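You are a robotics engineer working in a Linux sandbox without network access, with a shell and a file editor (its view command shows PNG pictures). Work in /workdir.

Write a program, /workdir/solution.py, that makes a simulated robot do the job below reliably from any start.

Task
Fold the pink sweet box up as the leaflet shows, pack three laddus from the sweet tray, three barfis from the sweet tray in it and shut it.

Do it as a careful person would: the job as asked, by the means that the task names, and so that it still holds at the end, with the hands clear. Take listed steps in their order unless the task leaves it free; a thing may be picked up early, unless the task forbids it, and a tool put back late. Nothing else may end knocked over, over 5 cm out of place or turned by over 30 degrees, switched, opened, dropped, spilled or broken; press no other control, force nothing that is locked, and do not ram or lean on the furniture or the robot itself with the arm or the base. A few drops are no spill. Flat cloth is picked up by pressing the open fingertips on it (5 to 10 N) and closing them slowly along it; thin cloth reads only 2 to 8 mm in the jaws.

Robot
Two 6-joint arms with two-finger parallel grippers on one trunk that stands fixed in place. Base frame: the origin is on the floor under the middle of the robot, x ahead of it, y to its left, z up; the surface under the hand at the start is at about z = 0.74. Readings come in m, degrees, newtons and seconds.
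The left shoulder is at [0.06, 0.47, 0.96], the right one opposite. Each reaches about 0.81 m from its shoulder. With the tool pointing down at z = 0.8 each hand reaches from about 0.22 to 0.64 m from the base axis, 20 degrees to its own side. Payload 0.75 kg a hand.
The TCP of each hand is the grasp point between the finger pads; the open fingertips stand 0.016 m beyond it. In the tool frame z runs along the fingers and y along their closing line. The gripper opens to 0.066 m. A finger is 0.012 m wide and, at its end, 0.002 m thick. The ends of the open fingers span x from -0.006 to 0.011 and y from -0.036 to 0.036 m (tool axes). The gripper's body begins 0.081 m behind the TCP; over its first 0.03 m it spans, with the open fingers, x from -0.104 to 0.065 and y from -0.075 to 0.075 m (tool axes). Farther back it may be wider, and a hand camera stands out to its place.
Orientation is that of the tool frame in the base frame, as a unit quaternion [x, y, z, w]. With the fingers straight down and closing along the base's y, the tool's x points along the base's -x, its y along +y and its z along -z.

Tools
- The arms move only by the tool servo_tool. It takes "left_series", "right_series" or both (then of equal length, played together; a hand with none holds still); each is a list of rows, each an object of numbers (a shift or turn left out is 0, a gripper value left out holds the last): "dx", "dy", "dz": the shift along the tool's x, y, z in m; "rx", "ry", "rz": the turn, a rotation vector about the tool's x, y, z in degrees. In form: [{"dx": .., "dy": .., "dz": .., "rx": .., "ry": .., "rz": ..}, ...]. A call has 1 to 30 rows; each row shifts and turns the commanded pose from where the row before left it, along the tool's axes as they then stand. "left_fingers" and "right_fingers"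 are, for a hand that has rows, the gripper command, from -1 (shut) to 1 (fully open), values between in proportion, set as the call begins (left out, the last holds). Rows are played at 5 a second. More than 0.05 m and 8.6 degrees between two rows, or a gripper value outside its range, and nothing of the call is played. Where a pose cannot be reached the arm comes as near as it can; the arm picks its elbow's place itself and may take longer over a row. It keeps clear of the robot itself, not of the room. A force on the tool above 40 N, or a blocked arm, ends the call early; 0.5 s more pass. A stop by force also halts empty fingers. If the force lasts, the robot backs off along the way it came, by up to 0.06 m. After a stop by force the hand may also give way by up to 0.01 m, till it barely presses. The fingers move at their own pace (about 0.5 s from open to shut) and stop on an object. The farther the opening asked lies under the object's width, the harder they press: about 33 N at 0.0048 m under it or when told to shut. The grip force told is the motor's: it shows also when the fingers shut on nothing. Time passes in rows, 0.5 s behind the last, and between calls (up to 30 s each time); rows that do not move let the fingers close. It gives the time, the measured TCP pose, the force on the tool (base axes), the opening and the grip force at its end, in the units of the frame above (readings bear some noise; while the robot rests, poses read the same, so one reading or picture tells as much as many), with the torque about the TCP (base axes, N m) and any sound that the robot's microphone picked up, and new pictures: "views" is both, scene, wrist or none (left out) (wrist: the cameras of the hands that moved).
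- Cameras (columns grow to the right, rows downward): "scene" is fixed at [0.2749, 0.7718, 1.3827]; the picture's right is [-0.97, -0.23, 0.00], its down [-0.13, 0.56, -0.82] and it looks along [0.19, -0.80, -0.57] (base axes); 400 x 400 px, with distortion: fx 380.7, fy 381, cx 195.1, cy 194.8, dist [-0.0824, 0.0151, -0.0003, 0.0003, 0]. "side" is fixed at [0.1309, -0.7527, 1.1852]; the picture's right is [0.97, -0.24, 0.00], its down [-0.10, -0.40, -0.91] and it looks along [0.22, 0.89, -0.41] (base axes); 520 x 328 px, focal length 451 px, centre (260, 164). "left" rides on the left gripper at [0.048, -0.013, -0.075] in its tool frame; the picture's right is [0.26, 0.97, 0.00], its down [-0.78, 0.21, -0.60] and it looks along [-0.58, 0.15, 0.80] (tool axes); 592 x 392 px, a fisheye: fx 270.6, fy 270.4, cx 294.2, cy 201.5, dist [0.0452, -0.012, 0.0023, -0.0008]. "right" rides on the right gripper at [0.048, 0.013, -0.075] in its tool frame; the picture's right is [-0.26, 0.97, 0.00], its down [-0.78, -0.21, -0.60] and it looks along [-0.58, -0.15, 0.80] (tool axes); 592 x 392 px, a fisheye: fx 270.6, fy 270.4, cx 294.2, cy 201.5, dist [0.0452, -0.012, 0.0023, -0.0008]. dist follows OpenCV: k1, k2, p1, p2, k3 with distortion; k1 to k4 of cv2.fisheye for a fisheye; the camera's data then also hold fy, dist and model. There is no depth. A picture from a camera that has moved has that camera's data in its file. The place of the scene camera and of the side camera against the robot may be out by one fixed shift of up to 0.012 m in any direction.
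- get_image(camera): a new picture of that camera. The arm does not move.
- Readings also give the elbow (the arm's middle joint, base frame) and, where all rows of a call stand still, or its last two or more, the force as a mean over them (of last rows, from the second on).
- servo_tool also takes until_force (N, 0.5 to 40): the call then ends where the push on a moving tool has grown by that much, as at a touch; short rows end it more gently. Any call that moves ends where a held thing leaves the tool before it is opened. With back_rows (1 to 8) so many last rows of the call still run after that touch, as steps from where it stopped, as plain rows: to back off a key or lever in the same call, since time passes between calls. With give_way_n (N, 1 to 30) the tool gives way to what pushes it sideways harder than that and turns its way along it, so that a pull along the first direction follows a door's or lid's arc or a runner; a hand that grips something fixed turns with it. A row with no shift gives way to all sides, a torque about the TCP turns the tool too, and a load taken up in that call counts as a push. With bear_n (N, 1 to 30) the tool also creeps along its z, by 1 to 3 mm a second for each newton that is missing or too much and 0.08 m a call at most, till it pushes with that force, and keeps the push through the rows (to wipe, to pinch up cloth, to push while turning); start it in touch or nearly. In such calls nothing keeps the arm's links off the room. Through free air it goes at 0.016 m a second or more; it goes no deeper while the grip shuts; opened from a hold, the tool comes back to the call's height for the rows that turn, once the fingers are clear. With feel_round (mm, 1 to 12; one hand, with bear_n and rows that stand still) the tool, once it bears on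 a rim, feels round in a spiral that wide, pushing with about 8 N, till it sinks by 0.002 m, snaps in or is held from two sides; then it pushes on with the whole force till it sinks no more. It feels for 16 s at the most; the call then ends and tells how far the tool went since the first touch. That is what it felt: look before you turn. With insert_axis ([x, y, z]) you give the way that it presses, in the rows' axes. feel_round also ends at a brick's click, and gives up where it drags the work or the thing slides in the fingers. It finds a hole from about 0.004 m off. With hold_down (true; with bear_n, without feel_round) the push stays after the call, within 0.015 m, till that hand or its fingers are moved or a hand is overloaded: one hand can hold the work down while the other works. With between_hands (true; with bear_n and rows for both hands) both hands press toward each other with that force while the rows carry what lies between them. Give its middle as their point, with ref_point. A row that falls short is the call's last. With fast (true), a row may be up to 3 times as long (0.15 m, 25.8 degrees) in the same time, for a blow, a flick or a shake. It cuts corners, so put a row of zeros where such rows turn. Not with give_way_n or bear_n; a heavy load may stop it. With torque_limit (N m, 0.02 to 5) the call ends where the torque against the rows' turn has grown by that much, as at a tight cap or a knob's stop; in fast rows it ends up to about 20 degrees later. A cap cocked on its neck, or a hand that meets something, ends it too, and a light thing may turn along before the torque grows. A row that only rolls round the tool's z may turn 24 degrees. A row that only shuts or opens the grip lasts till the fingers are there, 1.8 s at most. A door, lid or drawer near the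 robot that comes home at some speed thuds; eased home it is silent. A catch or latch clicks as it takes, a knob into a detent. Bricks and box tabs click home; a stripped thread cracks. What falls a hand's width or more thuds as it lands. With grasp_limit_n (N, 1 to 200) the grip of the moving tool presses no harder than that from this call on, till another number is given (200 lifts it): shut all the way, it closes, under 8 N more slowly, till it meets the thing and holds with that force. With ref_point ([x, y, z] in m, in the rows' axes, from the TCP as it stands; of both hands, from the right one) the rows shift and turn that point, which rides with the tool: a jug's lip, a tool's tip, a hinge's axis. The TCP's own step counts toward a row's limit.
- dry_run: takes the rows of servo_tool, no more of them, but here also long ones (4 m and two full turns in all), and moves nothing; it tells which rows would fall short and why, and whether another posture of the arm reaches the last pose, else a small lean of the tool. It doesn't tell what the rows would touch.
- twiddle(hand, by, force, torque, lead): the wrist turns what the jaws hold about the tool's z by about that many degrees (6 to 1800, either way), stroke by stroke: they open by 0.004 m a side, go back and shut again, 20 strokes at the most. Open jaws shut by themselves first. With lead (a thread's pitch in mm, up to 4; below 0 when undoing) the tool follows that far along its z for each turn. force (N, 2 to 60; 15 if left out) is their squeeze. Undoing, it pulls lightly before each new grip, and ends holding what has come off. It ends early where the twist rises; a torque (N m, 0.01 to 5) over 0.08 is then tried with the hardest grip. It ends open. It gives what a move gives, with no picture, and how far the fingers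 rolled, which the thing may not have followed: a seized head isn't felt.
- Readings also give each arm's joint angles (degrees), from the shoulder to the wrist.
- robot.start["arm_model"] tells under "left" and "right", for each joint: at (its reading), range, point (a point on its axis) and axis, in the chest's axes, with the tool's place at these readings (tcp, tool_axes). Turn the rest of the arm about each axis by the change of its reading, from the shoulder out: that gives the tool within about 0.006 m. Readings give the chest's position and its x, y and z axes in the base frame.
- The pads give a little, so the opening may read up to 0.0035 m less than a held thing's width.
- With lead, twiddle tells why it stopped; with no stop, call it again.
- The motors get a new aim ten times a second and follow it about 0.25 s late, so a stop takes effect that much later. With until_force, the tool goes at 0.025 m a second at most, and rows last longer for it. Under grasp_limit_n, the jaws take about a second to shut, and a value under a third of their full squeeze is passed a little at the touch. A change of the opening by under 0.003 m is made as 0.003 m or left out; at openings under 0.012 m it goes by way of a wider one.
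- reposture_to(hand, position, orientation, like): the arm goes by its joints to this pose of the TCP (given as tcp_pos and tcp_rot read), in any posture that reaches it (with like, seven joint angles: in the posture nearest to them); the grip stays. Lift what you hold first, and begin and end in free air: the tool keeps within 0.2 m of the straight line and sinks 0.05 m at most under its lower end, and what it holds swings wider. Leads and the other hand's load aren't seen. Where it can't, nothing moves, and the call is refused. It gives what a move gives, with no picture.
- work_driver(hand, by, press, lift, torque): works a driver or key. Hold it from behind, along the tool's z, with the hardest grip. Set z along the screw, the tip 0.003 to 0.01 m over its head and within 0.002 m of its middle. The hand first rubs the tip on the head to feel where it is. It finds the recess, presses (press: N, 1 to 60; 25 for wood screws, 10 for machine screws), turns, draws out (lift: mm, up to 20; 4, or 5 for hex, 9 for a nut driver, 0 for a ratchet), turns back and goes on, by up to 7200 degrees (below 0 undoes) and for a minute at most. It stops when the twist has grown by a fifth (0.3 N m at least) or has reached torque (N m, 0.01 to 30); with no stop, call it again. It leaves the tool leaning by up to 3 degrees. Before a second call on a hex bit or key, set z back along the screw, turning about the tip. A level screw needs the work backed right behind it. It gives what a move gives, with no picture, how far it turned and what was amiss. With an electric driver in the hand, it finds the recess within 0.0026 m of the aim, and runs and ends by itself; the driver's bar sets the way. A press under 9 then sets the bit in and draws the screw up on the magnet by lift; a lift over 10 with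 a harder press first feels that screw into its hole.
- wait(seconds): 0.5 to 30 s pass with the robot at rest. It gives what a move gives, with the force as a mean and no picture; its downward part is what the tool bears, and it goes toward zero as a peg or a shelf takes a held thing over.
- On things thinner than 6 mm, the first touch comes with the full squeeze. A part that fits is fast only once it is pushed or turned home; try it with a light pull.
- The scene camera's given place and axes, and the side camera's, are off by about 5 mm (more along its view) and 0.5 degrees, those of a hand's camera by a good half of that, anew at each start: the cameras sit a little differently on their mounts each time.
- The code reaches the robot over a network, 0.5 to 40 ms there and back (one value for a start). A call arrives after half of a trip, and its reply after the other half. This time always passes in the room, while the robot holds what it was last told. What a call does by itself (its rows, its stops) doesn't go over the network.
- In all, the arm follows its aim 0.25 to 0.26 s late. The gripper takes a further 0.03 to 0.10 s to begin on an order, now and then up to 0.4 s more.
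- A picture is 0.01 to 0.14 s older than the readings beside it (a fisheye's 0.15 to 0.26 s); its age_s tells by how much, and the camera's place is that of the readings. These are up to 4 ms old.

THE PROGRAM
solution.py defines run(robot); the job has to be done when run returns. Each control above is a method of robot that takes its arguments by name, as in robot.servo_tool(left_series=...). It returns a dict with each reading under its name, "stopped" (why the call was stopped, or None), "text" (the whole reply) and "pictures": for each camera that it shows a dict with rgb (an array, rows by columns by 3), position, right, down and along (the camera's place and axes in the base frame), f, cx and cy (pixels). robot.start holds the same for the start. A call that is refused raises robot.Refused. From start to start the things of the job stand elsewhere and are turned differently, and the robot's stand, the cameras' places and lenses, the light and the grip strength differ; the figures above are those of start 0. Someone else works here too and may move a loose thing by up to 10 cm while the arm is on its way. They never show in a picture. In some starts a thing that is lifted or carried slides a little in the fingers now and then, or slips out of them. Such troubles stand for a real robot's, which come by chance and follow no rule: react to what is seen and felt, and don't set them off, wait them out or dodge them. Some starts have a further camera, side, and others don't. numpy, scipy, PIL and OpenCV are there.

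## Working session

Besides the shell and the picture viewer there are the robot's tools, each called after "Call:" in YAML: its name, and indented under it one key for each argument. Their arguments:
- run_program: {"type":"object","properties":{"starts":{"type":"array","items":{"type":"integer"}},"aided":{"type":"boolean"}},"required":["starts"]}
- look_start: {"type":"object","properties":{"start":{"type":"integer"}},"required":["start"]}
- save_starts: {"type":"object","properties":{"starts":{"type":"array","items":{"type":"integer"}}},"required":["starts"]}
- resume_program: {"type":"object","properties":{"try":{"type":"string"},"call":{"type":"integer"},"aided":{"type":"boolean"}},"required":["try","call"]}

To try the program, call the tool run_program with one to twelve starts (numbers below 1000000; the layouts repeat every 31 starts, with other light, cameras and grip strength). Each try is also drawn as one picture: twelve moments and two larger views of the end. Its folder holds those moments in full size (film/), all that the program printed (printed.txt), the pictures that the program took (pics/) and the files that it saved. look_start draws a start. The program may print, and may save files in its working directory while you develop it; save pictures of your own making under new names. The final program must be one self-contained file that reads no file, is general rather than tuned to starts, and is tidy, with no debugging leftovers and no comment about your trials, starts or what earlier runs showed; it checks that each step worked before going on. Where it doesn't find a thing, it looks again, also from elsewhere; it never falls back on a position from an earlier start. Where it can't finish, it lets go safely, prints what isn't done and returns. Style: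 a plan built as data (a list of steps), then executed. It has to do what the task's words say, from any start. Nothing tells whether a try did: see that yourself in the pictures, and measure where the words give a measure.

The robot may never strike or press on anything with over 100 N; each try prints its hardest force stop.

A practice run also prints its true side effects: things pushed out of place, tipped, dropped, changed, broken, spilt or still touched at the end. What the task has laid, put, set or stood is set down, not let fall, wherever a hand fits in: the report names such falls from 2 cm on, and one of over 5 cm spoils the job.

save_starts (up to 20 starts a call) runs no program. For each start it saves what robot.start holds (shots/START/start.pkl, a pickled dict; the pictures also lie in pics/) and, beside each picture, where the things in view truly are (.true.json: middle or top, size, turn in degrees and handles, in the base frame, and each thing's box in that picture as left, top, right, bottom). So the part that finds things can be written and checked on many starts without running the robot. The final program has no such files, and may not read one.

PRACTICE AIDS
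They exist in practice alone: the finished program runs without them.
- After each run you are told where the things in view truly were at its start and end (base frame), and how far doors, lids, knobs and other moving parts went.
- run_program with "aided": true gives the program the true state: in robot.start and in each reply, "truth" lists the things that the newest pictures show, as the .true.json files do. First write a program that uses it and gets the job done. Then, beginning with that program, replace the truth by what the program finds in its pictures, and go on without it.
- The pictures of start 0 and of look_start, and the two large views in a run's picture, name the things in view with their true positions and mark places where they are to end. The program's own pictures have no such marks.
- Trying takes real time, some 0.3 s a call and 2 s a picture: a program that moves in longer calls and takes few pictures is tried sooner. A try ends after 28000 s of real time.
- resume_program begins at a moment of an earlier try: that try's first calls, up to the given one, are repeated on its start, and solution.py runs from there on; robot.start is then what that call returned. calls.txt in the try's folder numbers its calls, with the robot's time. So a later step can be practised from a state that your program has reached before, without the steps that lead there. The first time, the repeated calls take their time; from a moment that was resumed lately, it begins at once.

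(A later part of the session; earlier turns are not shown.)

```bash
cd /workdir && cat src/d_vision.py src/e_motion.py
```

```text
# ---------------------------------------------------------------------------------------- seeing

WORK_AREA = grid((0.14, 0.62), (-0.46, 0.52), (0, 0), step=0.005)[::2]
Edges = namedtuple('Edges', 'panel point pixel normal outline')
Fit = namedtuple('Fit', 'pose angles cameras information matched support')


def sample(image, pixels):
    pixels = pixels.astype(np.float32)
    return cv2.remap(image, pixels[..., 0], pixels[..., 1], cv2.INTER_LINEAR)


def camera_pose(picture):
    left, _, right = np.linalg.svd(np.c_[picture['right'], picture['down'], picture['along']])
    return frame(left @ right, picture['position'])


class View:
    """A picture, the pose of its camera, and what each pixel seems to show."""

    def __init__(self, picture, pose):
        self.lens, self.pose = picture, pose
        colours = cv2.GaussianBlur(picture['rgb'].astype(np.float32), (0, 0), 0.8)
        self.logs = np.log(colours + 12)
        red, green, blue = np.moveaxis(self.logs, -1, 0)
        pink, warm, light = red + blue - 2 * green, red - blue, colours.sum(-1)
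        wood = (warm > 0.3) & (np.abs(pink) < 0.14) & (light > 90)
        wood_warm, wood_light = 0.58, 250
        if wood.sum() > 500:
            wood &= warm > np.percentile(warm[wood], 92) - 0.22
            wood_warm, wood_light = np.median(warm[wood]), np.median(light[wood])
        card = ramp(pink, 0.12, 0.2) * ramp(light, 55, 85)
        sweet = ramp(-pink, 0.22, 0.32) * ramp(light, 70, 110)
        laddu = sweet * ramp(warm - wood_warm, 0, 0.15)
        other = (1 - card) * (1 - sweet)
        table = other * ramp(warm - wood_warm, -0.28, -0.16) * ramp(light, 50, 80)
        pale = (other - table) * ramp(light / wood_light, 1.2, 1.5)
        background = table + cv2.morphologyEx(pale, cv2.MORPH_OPEN, np.ones((9, 9)))
        known = card + sweet + table + pale
        self.shows = {'card': card, 'tray': pale + sweet, 'laddu': laddu, 'barfi': sweet - laddu}
        self.around = {'card': background, 'tray': table + card,
                       'laddu': known - laddu, 'barfi': known - sweet + laddu}
        self.near = {colour: cv2.dilate(self.shows[colour], np.ones((7, 7)))
                     for colour in ('card', 'tray')}
        self.votes = {colour: (self.shows[colour] - self.around[colour])[::2, ::2].copy()
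                      for colour in self.shows}
        # The floor and the leaflet are pale too: only what stands out counts for the tray.
        self.votes['tray'] -= np.maximum(cv2.blur(self.votes['tray'], (61, 61)), 0)

    def pixels(self, points, camera=None):
        x, y, z = put(inverse(self.pose if camera is None else camera), points).T
        lens, k = self.lens, self.lens.get('dist')
        if lens.get('model') == 'fisheye':
            radius = np.hypot(x, y) + 1e-12
            angle = np.arctan2(radius, z)
            gain = angle / radius * np.polyval([*k[::-1], 1], np.minimum(angle, 1.5) ** 2)
            u, v = x * gain, y * gain
        else:
            u, v = x / np.maximum(z, 0.01), y / np.maximum(z, 0.01)
            if k is not None:
                gain = np.polyval([k[4], k[1], k[0], 1], np.minimum(u * u + v * v, 1))
                u, v = u * gain, v * gain
        return np.c_[lens['f'] * u + lens['cx'], lens.get('fy', lens['f']) * v + lens['cy']]

    def cover(self, colour, outlines):
        """Pixels of this colour, less those of the background, inside these outlines."""
        votes = self.votes[colour]
        mask = np.zeros(votes.shape, np.uint8)
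        for outline in outlines:
            cv2.fillPoly(mask, [np.int32(outline * 8)], 1, shift=4)
        return 4 * cv2.mean(votes, mask)[0] * cv2.countNonZero(mask)

    def cover_shape(self, colour, pose, rims):
        pixels = self.pixels(put(pose, np.concatenate(rims)))
        return self.cover(colour, np.split(pixels, np.cumsum([len(rim) for rim in rims])[:-1]))

    def outline(self, sweet):
        pixels = self.pixels(put(sweet.pose, KINDS[sweet.kind].hull))
        return cv2.convexHull(pixels.astype(np.float32))

    def places(self, colour, height):
        """The places of the work area, at this height over the table, that show this colour."""
        points = WORK_AREA + UP * (TABLE + height)
        return points[sample(self.shows[colour], self.pixels(points)[None])[0] > 0.5]

    def edges(self, shape, pose, angles, camera):
        """The points where a panel should stand out from what lies behind it."""
        frames = {name: pose @ part for name, part in shape.frames(angles).items()}
        stack, eye = np.array(list(frames.values()))[shape.edge_panel], camera[:3, 3]
        axes, face = stack[:, :3, :3], stack[:, :3, 2]
        points = np.einsum('nij,nj->ni', axes, shape.edge_points) + stack[:, :3, 3]
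        outward = np.einsum('nij,nj->ni', axes, shape.edge_normals)
        along = np.cross(face, outward)
        across = unit(np.cross(points - eye, along))
        across *= np.sign((across * outward).sum(1))[:, None]
        skin = np.sign((across * face).sum(1))[:, None] * shape.thickness / 2
        points = points + face * skin

        def nearest(offset, margin=0.0):
            depths = shape.depths(frames, eye, points + across * offset, margin)
            depths[shape.edge_panel, np.arange(len(points))] = np.inf
            return depths.min(0)

        behind = np.minimum(nearest(0.002), nearest(0.005))
        pixel = self.pixels(points, camera)
        normal = unit(self.pixels(points + along * MM, camera) - pixel)[:, ::-1] * [1, -1]
        normal *= np.sign((normal * (self.pixels(points + across * MM, camera) - pixel)).sum(1))[:, None]
        framed = ((pixel > 3) & (pixel < np.array(self.logs.shape[1::-1]) - 4)).all(1)
        keep = framed & (behind > 0.006) & (nearest(0, 0.0015) > -0.004)
        return Edges(shape.edge_panel[keep], (shape.edge_points + UP * skin)[keep], pixel[keep],
                     normal[keep], np.isinf(behind[keep]))

    def match(self, colour, edges, reach):
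        """For each edge point: how far off the picture's edge is, how clear, and if it is in sight."""
        if not len(edges.pixel):
            return np.zeros((3, 0))
        offsets = np.arange(-reach, reach + 1.0)

        def profile(image, shift):
            return sample(image, edges.pixel[:, None] + edges.normal[:, None] * (offsets + shift)[:, None])

        before, change, after = (length(profile(self.logs, shift + 1) - profile(self.logs, shift - 1))
                                 for shift in (-1, 0, 1))
        near, around = self.near[colour], self.around[colour]
        beyond = np.where(edges.outline[:, None], profile(around, 3), profile(near, 6))
        clear = (profile(near, -5) * (1 - profile(around, -3)) * beyond * ramp(change, 0.04, 0.3)
                 * (change >= before) * (change > after))
        best = np.arange(len(clear)), (clear * np.exp(-0.7 * (offsets / reach) ** 2)).argmax(1)
        peak = (after - before) / (2 * (2 * change - before - after) + 1e-6)
        sight = np.minimum(profile(near + around, -6), profile(near + around, 6))[:, reach]
        return offsets[best[1]] + np.clip(peak[best], -1, 1), clear[best], sight > 0.5


def climb(score, start, steps, rounds):
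    """Pattern search for the greatest score; returns it and its place."""
    best, steps = np.array(start, float), np.diag(steps)
    value = score(best)
    for _ in range(rounds):
        while True:
            trials = best + np.r_[steps, -steps]
            values = [score(trial) for trial in trials]
            if max(values) <= value:
                break
            best, value = trials[np.argmax(values)], max(values)
        steps = steps / 2
    return value, best


def fit_area(views, shape, angles, guesses, stride):
    """The poses, each near a guess, in which the shape best covers its colour; the best first."""
    rims = shape.rims(angles)
    middle = np.concatenate(rims).mean(0) * [1, 1, 0]

    def pose(place):
        return on_table(*place) @ frame(origin=-middle)

    def score(place):
        return sum(view.cover_shape(shape.colour, pose(place), rims) for view in views)

    results = [climb(score, (*put(guess, middle)[:2], yaw_of(guess)), (stride, stride, 400 * stride), 4)
               for guess in guesses]
    poses = []
    for _, place in sorted(results, key=lambda result: -result[0]):
        if not any(is_near(pose(place), other, 0.02, 12) for other in poses):
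            poses.append(pose(place))
    return poses


def search_box(views, angles):
    """The likeliest poses of the box in the whole work area."""
    places = np.concatenate([view.places('card', 0.01) for view in views])
    if len(places) < 40:
        return []
    middle = BOX.points(np.eye(4), angles).mean(0) * [1, 1, 0]
    guesses = [on_table(*np.median(places, axis=0)[:2], yaw) @ frame(origin=-middle)
               for yaw in range(0, 360, 30)]
    return fit_area(views, BOX, angles, guesses, 0.02)[:3]


def likeness(views, shape, pose, angles):
    """How well the pictures show the shape like this, by its area and by its edges."""
    total = 0
    for view in views:
        _, clear, sight = view.match(shape.colour, view.edges(shape, pose, angles, view.pose), 3)
        total += view.cover_shape(shape.colour, pose, shape.rims(angles)) + 30 * (clear - 0.45)[sight].sum()
    return total


def fit_edges(views, shape, pose, angles, spreads, reaches, pose_spread=(0.01, 4),
              camera_spread=(0.001, 0.25)):
    """Lays the shape's edges on those in the pictures; the spreads tell how far each part may give."""
    scale = np.r_[np.repeat(pose_spread, (2, 1)), list(spreads.values()),
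                  np.tile(np.repeat(camera_spread, 3), len(views))]

    def state(x):
        place, turns, errors = np.split(x * scale, [3, 3 + len(spreads)])
        return (shifted(pose @ frame(rotation(UP * place[2])), (*place[:2], 0)),
                {**angles, **{name: angles[name] + turn for name, turn in zip(spreads, turns)}},
                [frame(rotation(error[3:]) @ view.pose[:3, :3], view.pose[:3, 3] + error[:3])
                 for view, error in zip(views, errors.reshape(-1, 6))])

    def across(x, all_edges):
        moved, turned, cameras = state(x)
        frames, out = moved @ np.array(list(shape.frames(turned).values())), []
        for view, camera, edges in zip(views, cameras, all_edges):
            stack = frames[edges.panel]
            points = np.einsum('nij,nj->ni', stack[:, :3, :3], edges.point) + stack[:, :3, 3]
            out.append((view.pixels(points, camera) * edges.normal).sum(1))
        return np.concatenate(out)

    x, prior = np.zeros(len(scale)), np.eye(len(scale))
    for reach in reaches:
        moved, turned, cameras = state(x)
        all_edges = [view.edges(shape, moved, turned, camera) for view, camera in zip(views, cameras)]
        offset, clear, sight = np.concatenate(
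            [view.match(shape.colour, edges, reach) for view, edges in zip(views, all_edges)], axis=1)
        outline = np.concatenate([edges.outline for edges in all_edges])
        here = across(x, all_edges)
        slopes = np.array([across(x + 0.01 * step, all_edges) - here for step in prior]).T / 0.01
        change = np.zeros(len(x))
        for _ in range(4):
            miss = offset - slopes @ change
            weight = clear * np.where(outline, 0.4, 0.1) / (1 + (miss / max(reach / 4, 1)) ** 2)
            information = slopes.T @ (slopes * weight[:, None]) + prior
            change = np.linalg.solve(information, slopes.T @ (weight * offset) - x)
        x = x + change
    matched = (clear > 0.3) & (np.abs(miss) < 2.5) & (sight > 0)
    return Fit(*state(x), information / np.outer(scale, scale), matched.sum(),
               matched[outline].sum() / max(sight[outline].sum(), 1))


def loose_creases(angles):
    return {name: 2 for name, angle in angles.items() if angle}


def fit_box(views, pose, angles, ranges):
    """The box near `pose`; `ranges` gives (least, most) for the creases whose angles are in doubt."""
    angles = dict(angles)
    spreads = {**loose_creases(angles), **dict.fromkeys(ranges, 12)}
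    pose = fit_area(views, BOX, angles, [pose], 0.008)[0]
    for _ in range(2 if ranges else 1):
        if ranges:
            pose = fit_edges(views, BOX, pose, angles, spreads, (10, 6, 4)).pose
        for name, (least, most) in ranges.items():
            angles[name] = max([angles[name], *np.arange(least, most + 1, 5.0)], key=lambda angle: likeness(
                views, BOX, pose, {**angles, name: angle}))
        fit = fit_edges(views, BOX, pose, angles, spreads, (10, 6, 4, 3))
        pose = fit.pose
        angles.update({name: fit.angles[name] for name in ranges})
    return fit._replace(angles=angles)


def fit_camera(view, guess):
    """Where the camera truly is, as the flat blank near `guess` tells."""
    pose = fit_area([view], BOX, FLAT, [guess], 0.016)[0]
    return fit_edges([view], BOX, pose, FLAT, {}, (24, 16, 10, 6, 4, 3), (1e-5, 1e-3), (0.02, 4))


def is_good(fit):
    return fit.matched >= 20 and fit.support >= 0.55


def fit_tray(view, guess):
    """The tray near `guess`, or round the sweets on it, or wherever it is; None if it is not seen."""
    sweets = np.r_[view.places('laddu', 0.02), view.places('barfi', 0.02)]
    middles = [sweets.mean(0)[:2]] if len(sweets) else []
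    middles += list(product((0.35, 0.47), (-0.3, -0.18, -0.06)))
    everywhere = [on_table(*middle, yaw) for middle in middles for yaw in (0, 60, 120)]
    for guesses in ([] if guess is None else [[guess]]) + [everywhere[:3], everywhere]:
        pose = fit_area([view], TRAY, {}, guesses, 0.016)[0]
        fit = fit_edges([view], TRAY, pose, {}, {}, (14, 8, 5, 3))
        if is_good(fit):
            return fit.pose
    return None


def fit_sweet(view, kind, place):
    """The sweet of this kind near `place`, and the share of its outline that its colour fills."""
    def sweet(x):
        return Sweet(kind, shifted(on_table(*x), UP * TRAY_FLOOR))

    def score(x):
        return view.cover(kind, [view.outline(sweet(x))])

    turns, turn_step = ((0, 30, 60), 16) if kind == 'barfi' else ((0,), 0)
    value, best = max((climb(score, (*place[:2], yaw), (0.006, 0.006, turn_step), 5) for yaw in turns),
                      key=lambda result: result[0])
    return sweet(best), value / max(cv2.contourArea(view.outline(sweet(best))), 1)


def find_sweets(view, kind):
    places, found = view.places(kind, TRAY_FLOOR + KINDS[kind].height / 2), []
    while len(places) >= 12:
        crowd = cKDTree(places).query_ball_point(places, 0.016, return_length=True)
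        if crowd.max() < 12:
            break
        start = places[crowd.argmax()]
        sweet, share = fit_sweet(view, kind, start)
        if share > 0.35 and all(length(gap(sweet.pose, other.pose)[:2]) > 0.025 for other in found):
            found.append(sweet)
        places = places[length(places - start) > 0.026]
    return found
# ---------------------------------------------------------------------------------------- moving

ROWS_PER_CALL = 30
DOWN = leaning(180)
Move = namedtuple('Move', 'path opening push', defaults=(None, None))


class Hand:
    """One arm. The poses and forces that it takes and gives are in the box's frame."""

    def __init__(self, job, name):
        self.job, self.name, self.sign = job, name, SIGN[name]
        self.offsets, self.mount = np.zeros(6), np.eye(4)
        self.point, self.push, self.give = tip(), NO_PUSH, np.zeros(6)
        self.take_over(0.8)
        if is_near(frame(self.command[:3, :3]), frame(DOWN), 0, 2):
            self.command[:3, :3] = DOWN

    def take_over(self, sagged):
        """Goes on from where the arm is; the robot's own command lies this share of the sag above."""
        read = joints_for(self.name, self.read_pose())
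        self.command = tool_pose(self.name, read - sagged * sag(self.name, read))
        self.aim, self.lead, self.bias = read + self.offsets, np.zeros(6), np.zeros(6)

    def reading(self, name):
        return self.job.reply[f'{self.name}_{name}']

    def read_pose(self):
        return frame(Rotation.from_quat(self.reading('tcp_rot')).as_matrix(), self.reading('tcp_pos'))

    def joints(self):
        return joints_for(self.name, self.read_pose()) + self.offsets

    def pose(self):
        return self.job.local(tool_pose(self.name, self.joints()))

    def goal(self):
        return self.job.local(tool_pose(self.name, self.aim))

    def miss(self):
        return put(self.pose(), self.point) - put(self.goal(), self.point)

    def at(self, axes, place):
        return at(axes, place, self.point)

    def told_mount(self):
        return inverse(self.read_pose()) @ camera_pose(self.job.reply['pictures'][self.name])

    def view(self):
        camera = tool_pose(self.name, self.joints()) @ self.told_mount() @ self.mount
        return View(self.job.reply['pictures'][self.name], camera)

    def pushes(self, move):
        """The force for each pose of a move; a single force is built up along the way."""
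        last = self.push @ self.job.box[:3, :3]
        push = last if move.push is None else np.asarray(move.push, float)
        return push if push.ndim == 2 else np.linspace(last, push, len(move.path) + 1)[1:]

    def rows(self, path, pushes):
        """Rows that lead the soft joints by what their sag, their friction and the push take up."""
        commands = [self.command]
        for pose, push in zip(path, pushes):
            pose, self.push = self.job.box @ pose, self.job.box[:3, :3] @ push
            joints = joints_for(self.name, pose)
            _, axes, places = chain(self.name, joints)
            give = (np.cross(put(pose, self.point) - places, self.push) * axes).sum(1) / STIFFNESS
            self.lead = np.clip(self.lead + 8 * (joints - self.aim) + 3 * (give - self.give),
                                -DEAD_BAND, DEAD_BAND)
            self.aim, self.give = joints, give
            asked = joints - self.offsets + self.lead + self.bias + give - sag(self.name, joints)
            commands += line(commands[-1], tool_pose(self.name, asked), 0.045, 8.2)
        self.command = commands[-1]
        steps = [gap(np.eye(4), inverse(start) @ end) for start, end in zip(commands, commands[1:])]
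        return [dict(zip(('dx', 'dy', 'dz', 'rx', 'ry', 'rz'), map(float, step))) for step in steps]

    def straight(self, poses, step=0.01):
        path = [self.goal()]
        for pose in poses:
            path += line(path[-1], pose, step, 6, self.point)
        return path[1:]

    def by_joints(self, pose):
        end = joints_for(self.name, self.job.box @ pose)
        return [self.job.local(step) for step in joint_path(self.name, self.aim, end)]

    def move(self, path, opening=None, push=None, **options):
        self.job.play({self: Move(path, opening, push)}, **options)

    def through(self, poses, step=0.01, **options):
        self.move(self.straight(poses, step), **options)

    def swing(self, pose, **options):
        self.move(self.by_joints(pose), free=True, **options)

    def stay(self, rows, **options):
        self.move([self.goal()] * rows, **options)

    def rise(self, height):
        if length(self.push) > 8:
            self.stay(2, push=NO_PUSH)
        self.through([shifted(self.goal(), UP * height)], 0.02, push=NO_PUSH)

    def let_go(self, opening, back):
        """Opens the fingers and draws them back along their length."""
        self.stay(2, opening=opening, push=NO_PUSH)
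        self.through([self.goal() @ frame(origin=-UP * back)], 0.02)

    def grip(self, least, most, rows=3, **options):
        self.stay(rows, opening=0, **options)
        self.check_hold(least, most)

    def check_hold(self, least, most=WIDE_OPEN):
        if not least <= self.reading('opening') <= most:
            raise Trouble(f'the {self.name} hand does not hold what it should')


class Job:
    """The robot, and what is known of the things on the table."""

    def __init__(self, robot):
        self.robot, self.reply = robot, robot.start
        self.box, self.angles = on_table(0, 0, 0), dict(FLAT)
        self.tray = self.tray_home = None
        self.packed, self.sightings, self.sounds = [], [], ''
        self.hands = {name: Hand(self, name) for name in SIGN}
        self.left, self.right = self.hands.values()

    def local(self, pose):
        return inverse(self.box) @ pose

    def panel(self, name, **angles):
        return BOX.frames({**self.angles, **angles})[name]

    def wait(self, seconds):
        self.reply = self.robot.wait(seconds=seconds)

    def play(self, moves, free=False, look=False, holding=False, **options):
        """Plays the moves of one or both hands together.

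        free: they end in free air, so that what they miss by can be made up for from now on.
        look: the hands come to rest and take pictures. holding: a lost hold is trouble.
        """
        moves = {hand: move._replace(push=hand.pushes(move)) for hand, move in moves.items()}
        series = {hand: hand.rows(move.path, move.push) for hand, move in moves.items()}
        count = max(map(len, series.values())) + (2 if look else 0)
        for hand, move in moves.items():
            series[hand] += [{'dx': 0.0}] * (count - len(series[hand]))
            if move.opening is not None:
                options[f'{hand.name}_fingers'] = float(np.clip(2 * move.opening / WIDE_OPEN - 1, -1, 1))
        for first in range(0, count, ROWS_PER_CALL):
            last = first + ROWS_PER_CALL
            self.reply = self.robot.servo_tool(
                **{f'{hand.name}_series': rows[first:last] for hand, rows in series.items()},
                **options, **({'views': 'wrist'} if look and last >= count else {}))
            self.sounds += str(self.reply.get('heard') or '')
            stopped = self.reply['stopped']
            fell_short = any('out of reach' in name for name in self.reply)
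            if stopped or fell_short:
                for hand in moves:
                    hand.take_over(0.15)
                if stopped and (holding or 'held thing' not in stopped):
                    raise Trouble(stopped)
                if stopped:
                    rest = {hand: self.rest_of(hand, move) for hand, move in moves.items()}
                    return self.play(rest, free, look, **options)
                if last < count:
                    raise Trouble('a pose is out of reach')
                return
        for hand in moves if free else ():
            hand.bias = np.clip(hand.bias + 0.5 * (hand.aim - hand.joints()), -0.03, 0.03)

    @staticmethod
    def rest_of(hand, move):
        here = hand.pose()
        done = np.argmin([length(gap(here, pose) * np.repeat([1, 0.002], 3)) for pose in move.path])
        return Move(move.path[done:], None, move.push[done:])
```

```bash
cd /workdir && cat src/f_looking.py src/g_shifting.py src/j_plan.py
```

```text
# --------------------------------------------------------------------------------------- looking

# The direction, in tool axes, in which a hand's camera sees best past the fingers.
CLEAR_SIGHT = unit([-0.40, 0, 0.92])
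CAMERA_PLACE = np.array([0.048, 0, -0.075])
WORK_MIDDLE = np.array([0.35, 0.10, 0.77])

# Places of the left and the right camera from which the box is watched; the first are the hands' home.
WATCH_POSTS = (((0.28, 0.31, 1.03), (0.28, -0.15, 1.03)),
               ((0.25, 0.21, 1.10), (0.25, -0.04, 1.10)),
               ((0.36, 0.36, 1.06), (0.36, -0.12, 1.06)))

# Places of a hand's camera, and headings, from which the flat blank is sighted.
SURVEY_POSTS = {
    'left': (((0.24, 0.14, 1.08), 0), ((0.42, 0.30, 1.02), -110), ((0.33, 0.02, 1.00), 50),
             ((0.44, 0.14, 0.99), 100), ((0.30, 0.30, 0.97), -50)),
    'right': (((0.25, 0.00, 1.08), 10), ((0.44, -0.06, 1.04), 100), ((0.32, 0.05, 0.98), -30),
              ((0.34, -0.14, 1.00), 70), ((0.40, 0.03, 1.00), 140)),
}
OFFSET_SPREAD = np.radians([2, 1.5, 1.5, 4, 2, 4])
MOUNT_SPREAD = np.repeat([0.003, 0.3], 3)
POSE_NOISE = np.repeat([0.0007, 0.15], 3)
Sighting = namedtuple('Sighting', 'hand joints mount camera weights round')


def aimed(eye, target, heading):
    """The pose of a hand whose camera is at `eye` and sees the target, its fingers toward `heading`."""
    away = -np.array([cos(heading), sin(heading), 0])
    axes = tool_axes(np.subtract(target, eye), away) @ tool_axes(CLEAR_SIGHT, X).T
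    return at(axes, np.asarray(eye), CAMERA_PLACE)


def post_pose(job, hand, post=0):
    return job.local(aimed(WATCH_POSTS[post][hand.name == 'right'], WORK_MIDDLE, 0))


def go_home(job, hand):
    hand.swing(post_pose(job, hand), opening=WIDE_OPEN)


def watch(job, post=0):
    job.play({hand: Move(hand.by_joints(post_pose(job, hand, post)), WIDE_OPEN)
              for hand in job.hands.values()}, free=True, look=True)
    return [hand.view() for hand in job.hands.values()]


def level(pose):
    return on_table(*pose[:2, 3], yaw_of(pose))


def adopt(job, fit):
    job.box, job.angles = fit.pose, fit.angles


def inspect(job, ranges=None):
    """Takes both hands clear and finds the box, and the angles of the creases in `ranges`."""
    for post in range(len(WATCH_POSTS)):
        views = watch(job, post)
        fit = fit_box(views, level(job.box), job.angles, ranges or {})
        if not is_good(fit):
            fits = [fit_box(views, pose, job.angles, ranges or {})
                    for pose in search_box(views, job.angles)]
            fit = max([fit, *fits], key=lambda one: one.matched * one.support)
        if is_good(fit):
            adopt(job, fit)
            if post:
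                watch(job)
            return
    raise Trouble('the box is not to be seen')


def sight_box(job, hand):
    """Makes sure where the box is, from the picture that this hand has just taken near it."""
    fit = fit_edges([hand.view()], BOX, job.box, job.angles, loose_creases(job.angles), (16, 10, 6, 4, 3),
                    (0.005, 1.5))
    if not (is_good(fit) and is_near(fit.pose, job.box, 0.012, 6)):
        raise Trouble('the box is not where it was')
    job.box = fit.pose


def hover(job, hand, pose, opening):
    """Takes a hand to a pose near the box, as the box is seen from there."""
    hand.swing(pose, opening=opening, look=True)
    sight_box(job, hand)
    if not is_near(hand.goal(), pose, 0.004, 2):
        hand.through([pose], free=True, look=True)


def find_blank(job):
    """Finds the flat blank roughly, with cameras that are not yet calibrated."""
    for post in (None, *range(len(WATCH_POSTS))):
        views = watch(job, post) if post is not None else [
            View(picture, camera_pose(picture)) for picture in job.reply.get('pictures', {}).values()]
        fits = [fit_camera(view, pose) for view in views for pose in search_box([view], FLAT)]
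        fits = [fit for fit in fits if is_good(fit) and fit.matched >= 80]
        if fits:
            job.box = max(fits, key=lambda fit: fit.matched * fit.support).pose
            return
    raise Trouble('the blank is not to be seen')


def sight_blank(job, hand, number):
    """Pictures of the blank from several postures, each with the camera's pose in the box's frame."""
    sightings, middle = [], put(job.box, BLANK_MIDDLE)
    for eye, heading in SURVEY_POSTS[hand.name]:
        poses = [aimed(eye, middle, heading + turn) for turn in (0, 25, -25, 50, -50)]
        for pose in [pose for pose in poses if room(hand.name, [pose]) > 0][:1]:
            hand.swing(job.local(pose), opening=WIDE_OPEN, look=True)
            fit = fit_camera(hand.view(), job.box)
            if is_good(fit) and fit.matched >= 60:
                spread = 4 * np.linalg.inv(fit.information)[3:, 3:] + np.diag(POSE_NOISE ** 2)
                sightings.append(Sighting(hand.name, hand.joints() - hand.offsets, hand.told_mount(),
                                          inverse(fit.pose) @ fit.cameras[0],
                                          np.linalg.cholesky(np.linalg.inv(spread)).T, number))
    go_home(job, hand)
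    return sightings


def solve_arms(sightings, box):
    """Joint offsets and camera mounts that fit all sightings, the box's last pose, and the misfit."""
    rounds = sightings[-1].round + 1

    def state(x):
        arms = {name: (part[:6] * OFFSET_SPREAD, frame(rotation(part[9:] * MOUNT_SPREAD[3:]),
                                                       part[6:9] * MOUNT_SPREAD[:3]))
                for name, part in zip(SIGN, x[:24].reshape(2, 12))}
        return arms, [on_table(*place) for place in x[24:].reshape(rounds, 3) * [MM, MM, 1]]

    def misses(x):
        arms, boxes = state(x)
        return np.concatenate([x[:24]] + [
            one.weights @ gap(boxes[one.round] @ one.camera, tool_pose(
                one.hand, one.joints + arms[one.hand][0]) @ one.mount @ arms[one.hand][1])
            for one in sightings])

    places = np.tile([*box[:2, 3] / MM, yaw_of(box)], (rounds, 1))
    for one in sightings:
        seen = tool_pose(one.hand, one.joints) @ one.mount @ inverse(one.camera)
        places[one.round] = *seen[:2, 3] / MM, yaw_of(seen)
    rough = least_squares(misses, np.r_[np.zeros(24), places.ravel()])
    fine = least_squares(misses, rough.x, loss='soft_l1', f_scale=2)
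    arms, boxes = state(fine.x)
    return arms, boxes[-1], np.sqrt(np.mean(fine.fun[24:] ** 2))


def survey(job):
    """Calibrates both arms on the flat blank, which must have lain still meanwhile."""
    number = job.sightings[-1].round + 1 if job.sightings else 0
    if not job.sightings:
        find_blank(job)
        watch(job)
    new = [sight_blank(job, hand, number) for hand in job.hands.values()]
    if min(map(len, new)) < 3:
        raise Trouble('the blank was not seen often enough')
    sightings = job.sightings + new[0] + new[1]
    arms, box, misfit = solve_arms(sightings, job.box)
    if misfit > 2.5:
        raise Trouble('the pictures of the blank do not agree')
    job.sightings, job.box = sightings, box
    for name, hand in job.hands.items():
        hand.aim = hand.aim - hand.offsets + arms[name][0]
        hand.offsets, hand.mount = arms[name]
# -------------------------------------------------------------------------- bringing the box about

WORK_RIGHT_EDGE = -0.085
WALL_GRIP_HEIGHT = 22
FRONT_WALL_MIDDLE = -65.6


def kept_clear(job, pose):
    """This pose of the box, shifted so that it keeps off the leaflet and the tray."""
    x, y, _ = BOX.points(pose, job.angles).T
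    return shifted(pose, (min(LEAFLET_FOOT - x.max(), 0), max(WORK_RIGHT_EDGE - y.min(), 0), 0))


def blank_spot(place):
    """The spot nearest to this place where a fingertip stands well on the flat blank."""
    spots = grid((-0.125, 0.125), (-0.15, 0.27), (0, 0), step=0.005)[::2]
    spots = spots[np.any([panel.outside(spots) < -0.009 for panel in BOX.panels.values()], axis=0)]
    return spots[length(spots - place).argmin()] + UP * 0.0033


def pressing_pose(job, hand, spot, motions, leans):
    """A pose that presses on this spot of the blank and can follow its motions; None if none can."""
    halfway = job.box @ motions[len(motions) // 2]
    inward = unit(put(inverse(halfway), SHOULDER[hand.name])[:2] - spot[:2])
    for lean, spin in product(leans, (0, 30, -30)):
        axes = leaning(np.degrees(np.arctan2(inward[1], inward[0])) + spin, *inward * lean)
        pose = at(axes, spot, low_corner(axes))
        if room(hand.name, [job.box @ motion @ pose for motion in (np.eye(4), *motions[::3], motions[-1])]) > 0:
            return pose
    return None


def plan_stroke(job, site):
    """Motions of the flat blank toward its site, and the poses of the hands that press on it."""
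    middle, turn = put(site, BLANK_MIDDLE), wrap(yaw_of(site) - yaw_of(job.box))
    for most in (48, 30, 15, 0):
        yaw = yaw_of(job.box) + turn / np.ceil(abs(turn) / most + 1e-9) if most else yaw_of(job.box)
        goal = kept_clear(job, at(rotation(UP * yaw), middle, BLANK_MIDDLE))
        motions = line(np.eye(4), job.local(goal), 0.006, 1.5, BLANK_MIDDLE)
        halfway = job.box @ motions[len(motions) // 2]
        toward = unit((put(inverse(halfway), SHOULDER['right']) - BLANK_MIDDLE) * [1, 1, 0])
        spots = ({hand: BLANK_MIDDLE + toward * hand.sign * 0.105 for hand in job.hands.values()} if most
                 else {job.left: BLANK_MIDDLE})
        poses = {hand: pressing_pose(job, hand, blank_spot(spot), motions, (12, 22, 3, 32))
                 for hand, spot in spots.items()}
        if all(pose is not None for pose in poses.values()) and (not most or min(
                arms_apart(*(job.box @ motion @ pose for pose in poses.values()))
                for motion in (np.eye(4), motions[-1])) > 0.025):
            return motions, poses
    raise Trouble('the blank is out of reach')


def slide_blank(job, site):
    """Fingertips press on the flat blank and take it along."""
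    press = 12
    motions, poses = plan_stroke(job, site)
    for hand, pose in poses.items():
        hand.point = low_corner(pose[:3, :3])
        hover(job, hand, shifted(pose, UP * 0.07), 0)
        hand.through([pose])
        hand.stay(3, push=-UP * press)
    moves = {}
    for hand in poses:
        path = [motion @ hand.goal() for motion in motions]
        ahead = np.diff([put(pose, hand.point) for pose in (hand.goal(), *path)], axis=0)
        moves[hand] = Move(path, None, press * (0.35 * ahead / (length(ahead)[:, None] + 1e-4) - UP))
    job.play(moves)
    job.box = job.box @ motions[-1]
    job.play({hand: Move([hand.goal()] * 2, None, NO_PUSH) for hand in poses})
    job.play({hand: Move(hand.straight([shifted(hand.goal(), UP * 0.07)], 0.02)) for hand in poses})


def wall_pose(wall, spin, tilt=0):
    if wall == 'front':
        return at(leaning(spin, tilt, 0), mm(0, FRONT_WALL_MIDDLE, WALL_GRIP_HEIGHT), tip())
    return at(leaning(spin, 0, tilt), mm(92 * SIGN[wall.split()[0]], 0, WALL_GRIP_HEIGHT), tip())


def take_wall(job, hand, wall, pose):
    """Pinches a standing wall from above; a side that leans out is drawn upright."""
    hand.point = tip()
    outward = X * np.sign(pose[0, 3]) * 0.035 * cos(job.angles[wall]) * (wall != 'front')
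    hover(job, hand, shifted(pose, outward + UP * 0.063), 0.038)
    hand.through([shifted(pose, outward), pose], free=wall == 'front')
    hand.grip(0.001, 0.014)


def reachable_part(arm, poses):
    """How many of these poses the arm can go through, one after the other."""
    return next((index for index in range(len(poses))
                 if room(arm, poses[max(index - 1, 0):index + 1]) < 0), len(poses))


def shift_box(job, site):
    """Takes the box by a wall as far toward its site as one grip allows."""
    route = [kept_clear(job, pose) for pose in line(job.box, site, 0.008, 2.5)]
    route = [job.box, *line(job.box, route[0], 0.008, 2.5), *route[1:]]
    if job.angles['inner'] > 70:
        grips = product(job.hands.values(), ['front'], (0, 15, -15), (180, 0))
    else:
        walls = [wall for wall in ('right side', 'left side') if job.angles[wall] > 55]
        grips = product(job.hands.values(), walls, (0, 15, -15), (-90, 90))
    options = [(hand, wall, wall_pose(wall, spin, tilt)) for hand, wall, tilt, spin in grips]
    parts = [reachable_part(hand.name, [place @ pose for place in route]) for hand, _, pose in options]
    if max(parts, default=0) < min(len(route), 5):
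        raise Trouble('the box is out of reach')
    hand, wall, pose = options[np.argmax(parts)]
    take_wall(job, hand, wall, pose)
    route, held = route[1:max(parts)], hand.goal()
    hand.move([job.local(place) @ held for place in route])
    job.box = route[-1]
    hand.let_go(0.03, 0.06)


def bring(job, site):
    for _ in range(8):
        if is_near(job.box, site, 0.012, 5):
            return
        if max(job.angles.values()) > 55:
            shift_box(job, site)
        else:
            slide_blank(job, site)
        inspect(job)
    raise Trouble('the box does not get to its place')
# -------------------------------------------------------------------------------------- the plan

# Where the box has to lie for each stage, so that both arms reach it.
SIDES_SITE = on_table(0.343, 0.10, -90)
FRONT_SITE = on_table(0.336, 0.123, -20)
LID_SITE = on_table(0.31, 0.08, -90)
PACKING_SITE = on_table(0.33, 0.05, 5)
TRIES = 4

Step = namedtuple('Step', 'name site action arguments check')


def folded(wanted, doubtful=None):
    """A check that the creases in `wanted`, each with (least, most), are folded so far."""
    def check(job):
        inspect(job, {**{name: (0, 110) for name in wanted}, **(doubtful or {})})
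        return all(least <= job.angles[name] <= most for name, (least, most) in wanted.items())
    return check


def surveyed(rounds):
    def check(job):
        if job.sightings:
            inspect(job)
        return len({sighting.round for sighting in job.sightings}) >= rounds
    return check


def holds(kind, count):
    return lambda job: count_packed(job, kind) >= count


def side_step(side, *arguments):
    return Step(f'fold up the {side} side', SIDES_SITE, fold_side, (side, *arguments),
                folded({f'{side} side': (62, 100)}))


def ear_step(side, end, *arguments):
    return Step(f'fold in the {side} {end} ear', SIDES_SITE, fold_ear, (side, end, *arguments),
                folded({f'{side} {end} ear': (68, 110)}, {f'{side} side': (50, 100)}))


ROLLED = folded({'front': (80, 100), 'inner': (80, 115)})
PLAN = [
    Step('find the blank', None, survey, (), surveyed(1)),
    Step('put the tray aside', None, put_tray_aside, (), tray_is_aside),
    Step('lay the blank ready', SIDES_SITE, survey, (), surveyed(2)),
    side_step('left', (45, 0), (-90, 28, 0)),
    side_step('right', (-52, 0), (-90, -26, 0)),
    ear_step('right', 'front', (-39, 49), (-83, -22, 2), (15, 15), (15, 1), 84, 38),
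    ear_step('right', 'back', (-38, -33), (-40, -22, 2), (23, -4), (28, 2), 72, 34),
    ear_step('left', 'front', (40, 25), (-150, 21, 8), (-14, 14), (-14, 4), 83, 38),
    ear_step('left', 'back', (40, -21), (-140, 16, -9), (-15, -1), (-23, 10), 66, 34),
    *(Step(f'square the {side} side', SIDES_SITE, square_side, (side,), folded({f'{side} side': (77, 100)}))
      for side in SIGN),
    Step('crease the front wall', FRONT_SITE, crease_front, (), folded({'front': (9, 60)})),
    Step('fold up the front wall and roll it in', FRONT_SITE, roll_front, (), ROLLED),
    Step('lock the front wall', FRONT_SITE, lock_front, (), ROLLED),
    Step('fold up the back wall', FRONT_SITE, crease_back, (), folded({'back': (28, 70)})),
    Step("fold the lid's flaps", LID_SITE, fold_flaps, (),
         folded({'left wing': (80, 120), 'right wing': (80, 120), 'tuck': (30, 90)},
                {'back': (25, 70), 'lid': (20, 70)})),
    *(Step(f'pack {kind} number {count}', PACKING_SITE, pack, (kind,), holds(kind, count))
      for kind in KINDS for count in (1, 2, 3)),
    Step('shut the box', PACKING_SITE, shut_lid, (), folded({'back': (78, 100), 'lid': (82, 105)})),
    Step('put the tray back', None, put_tray_back, (), tray_is_home),
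]


def stand_back(job):
    """Lets go of everything and draws both hands up out of the work."""
    for hand in job.hands.values():
        for _ in range(2):
            try:
                hand.move([hand.pose()] * 2, push=[NO_PUSH] * 2)
                if hand.pose()[2, 3] < 0.2:
                    opening = min(max(hand.reading('opening') + 0.01, 0.025), WIDE_OPEN)
                    hand.let_go(opening, 0.06)
                break
            except (Trouble, job.robot.Refused):
                hand.take_over(0.15)


def carry_out(job, step):
    """Tries a step till its check holds; returns what stood in the way, or None."""
    trouble = None
    for _ in range(TRIES):
        try:
            try:
                if step.site is not None:
                    bring(job, step.site)
                step.action(job, *step.arguments)
                trouble = 'it does not look right afterwards'
            except (Trouble, job.robot.Refused) as error:
                trouble = error
                stand_back(job)
                if job.sightings:
                    inspect(job)
            if step.check(job):
                return None
        except (Trouble, job.robot.Refused) as error:
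            trouble = error
            stand_back(job)
    return trouble


def run(robot):
    job = Job(robot)
    for index, step in enumerate(PLAN):
        trouble = carry_out(job, step)
        if trouble is not None:
            print(f'Could not {step.name}: {trouble}.')
            print('Not done:', '; '.join(later.name for later in PLAN[index:]))
            return
    print('The box is folded, packed and shut.')
```

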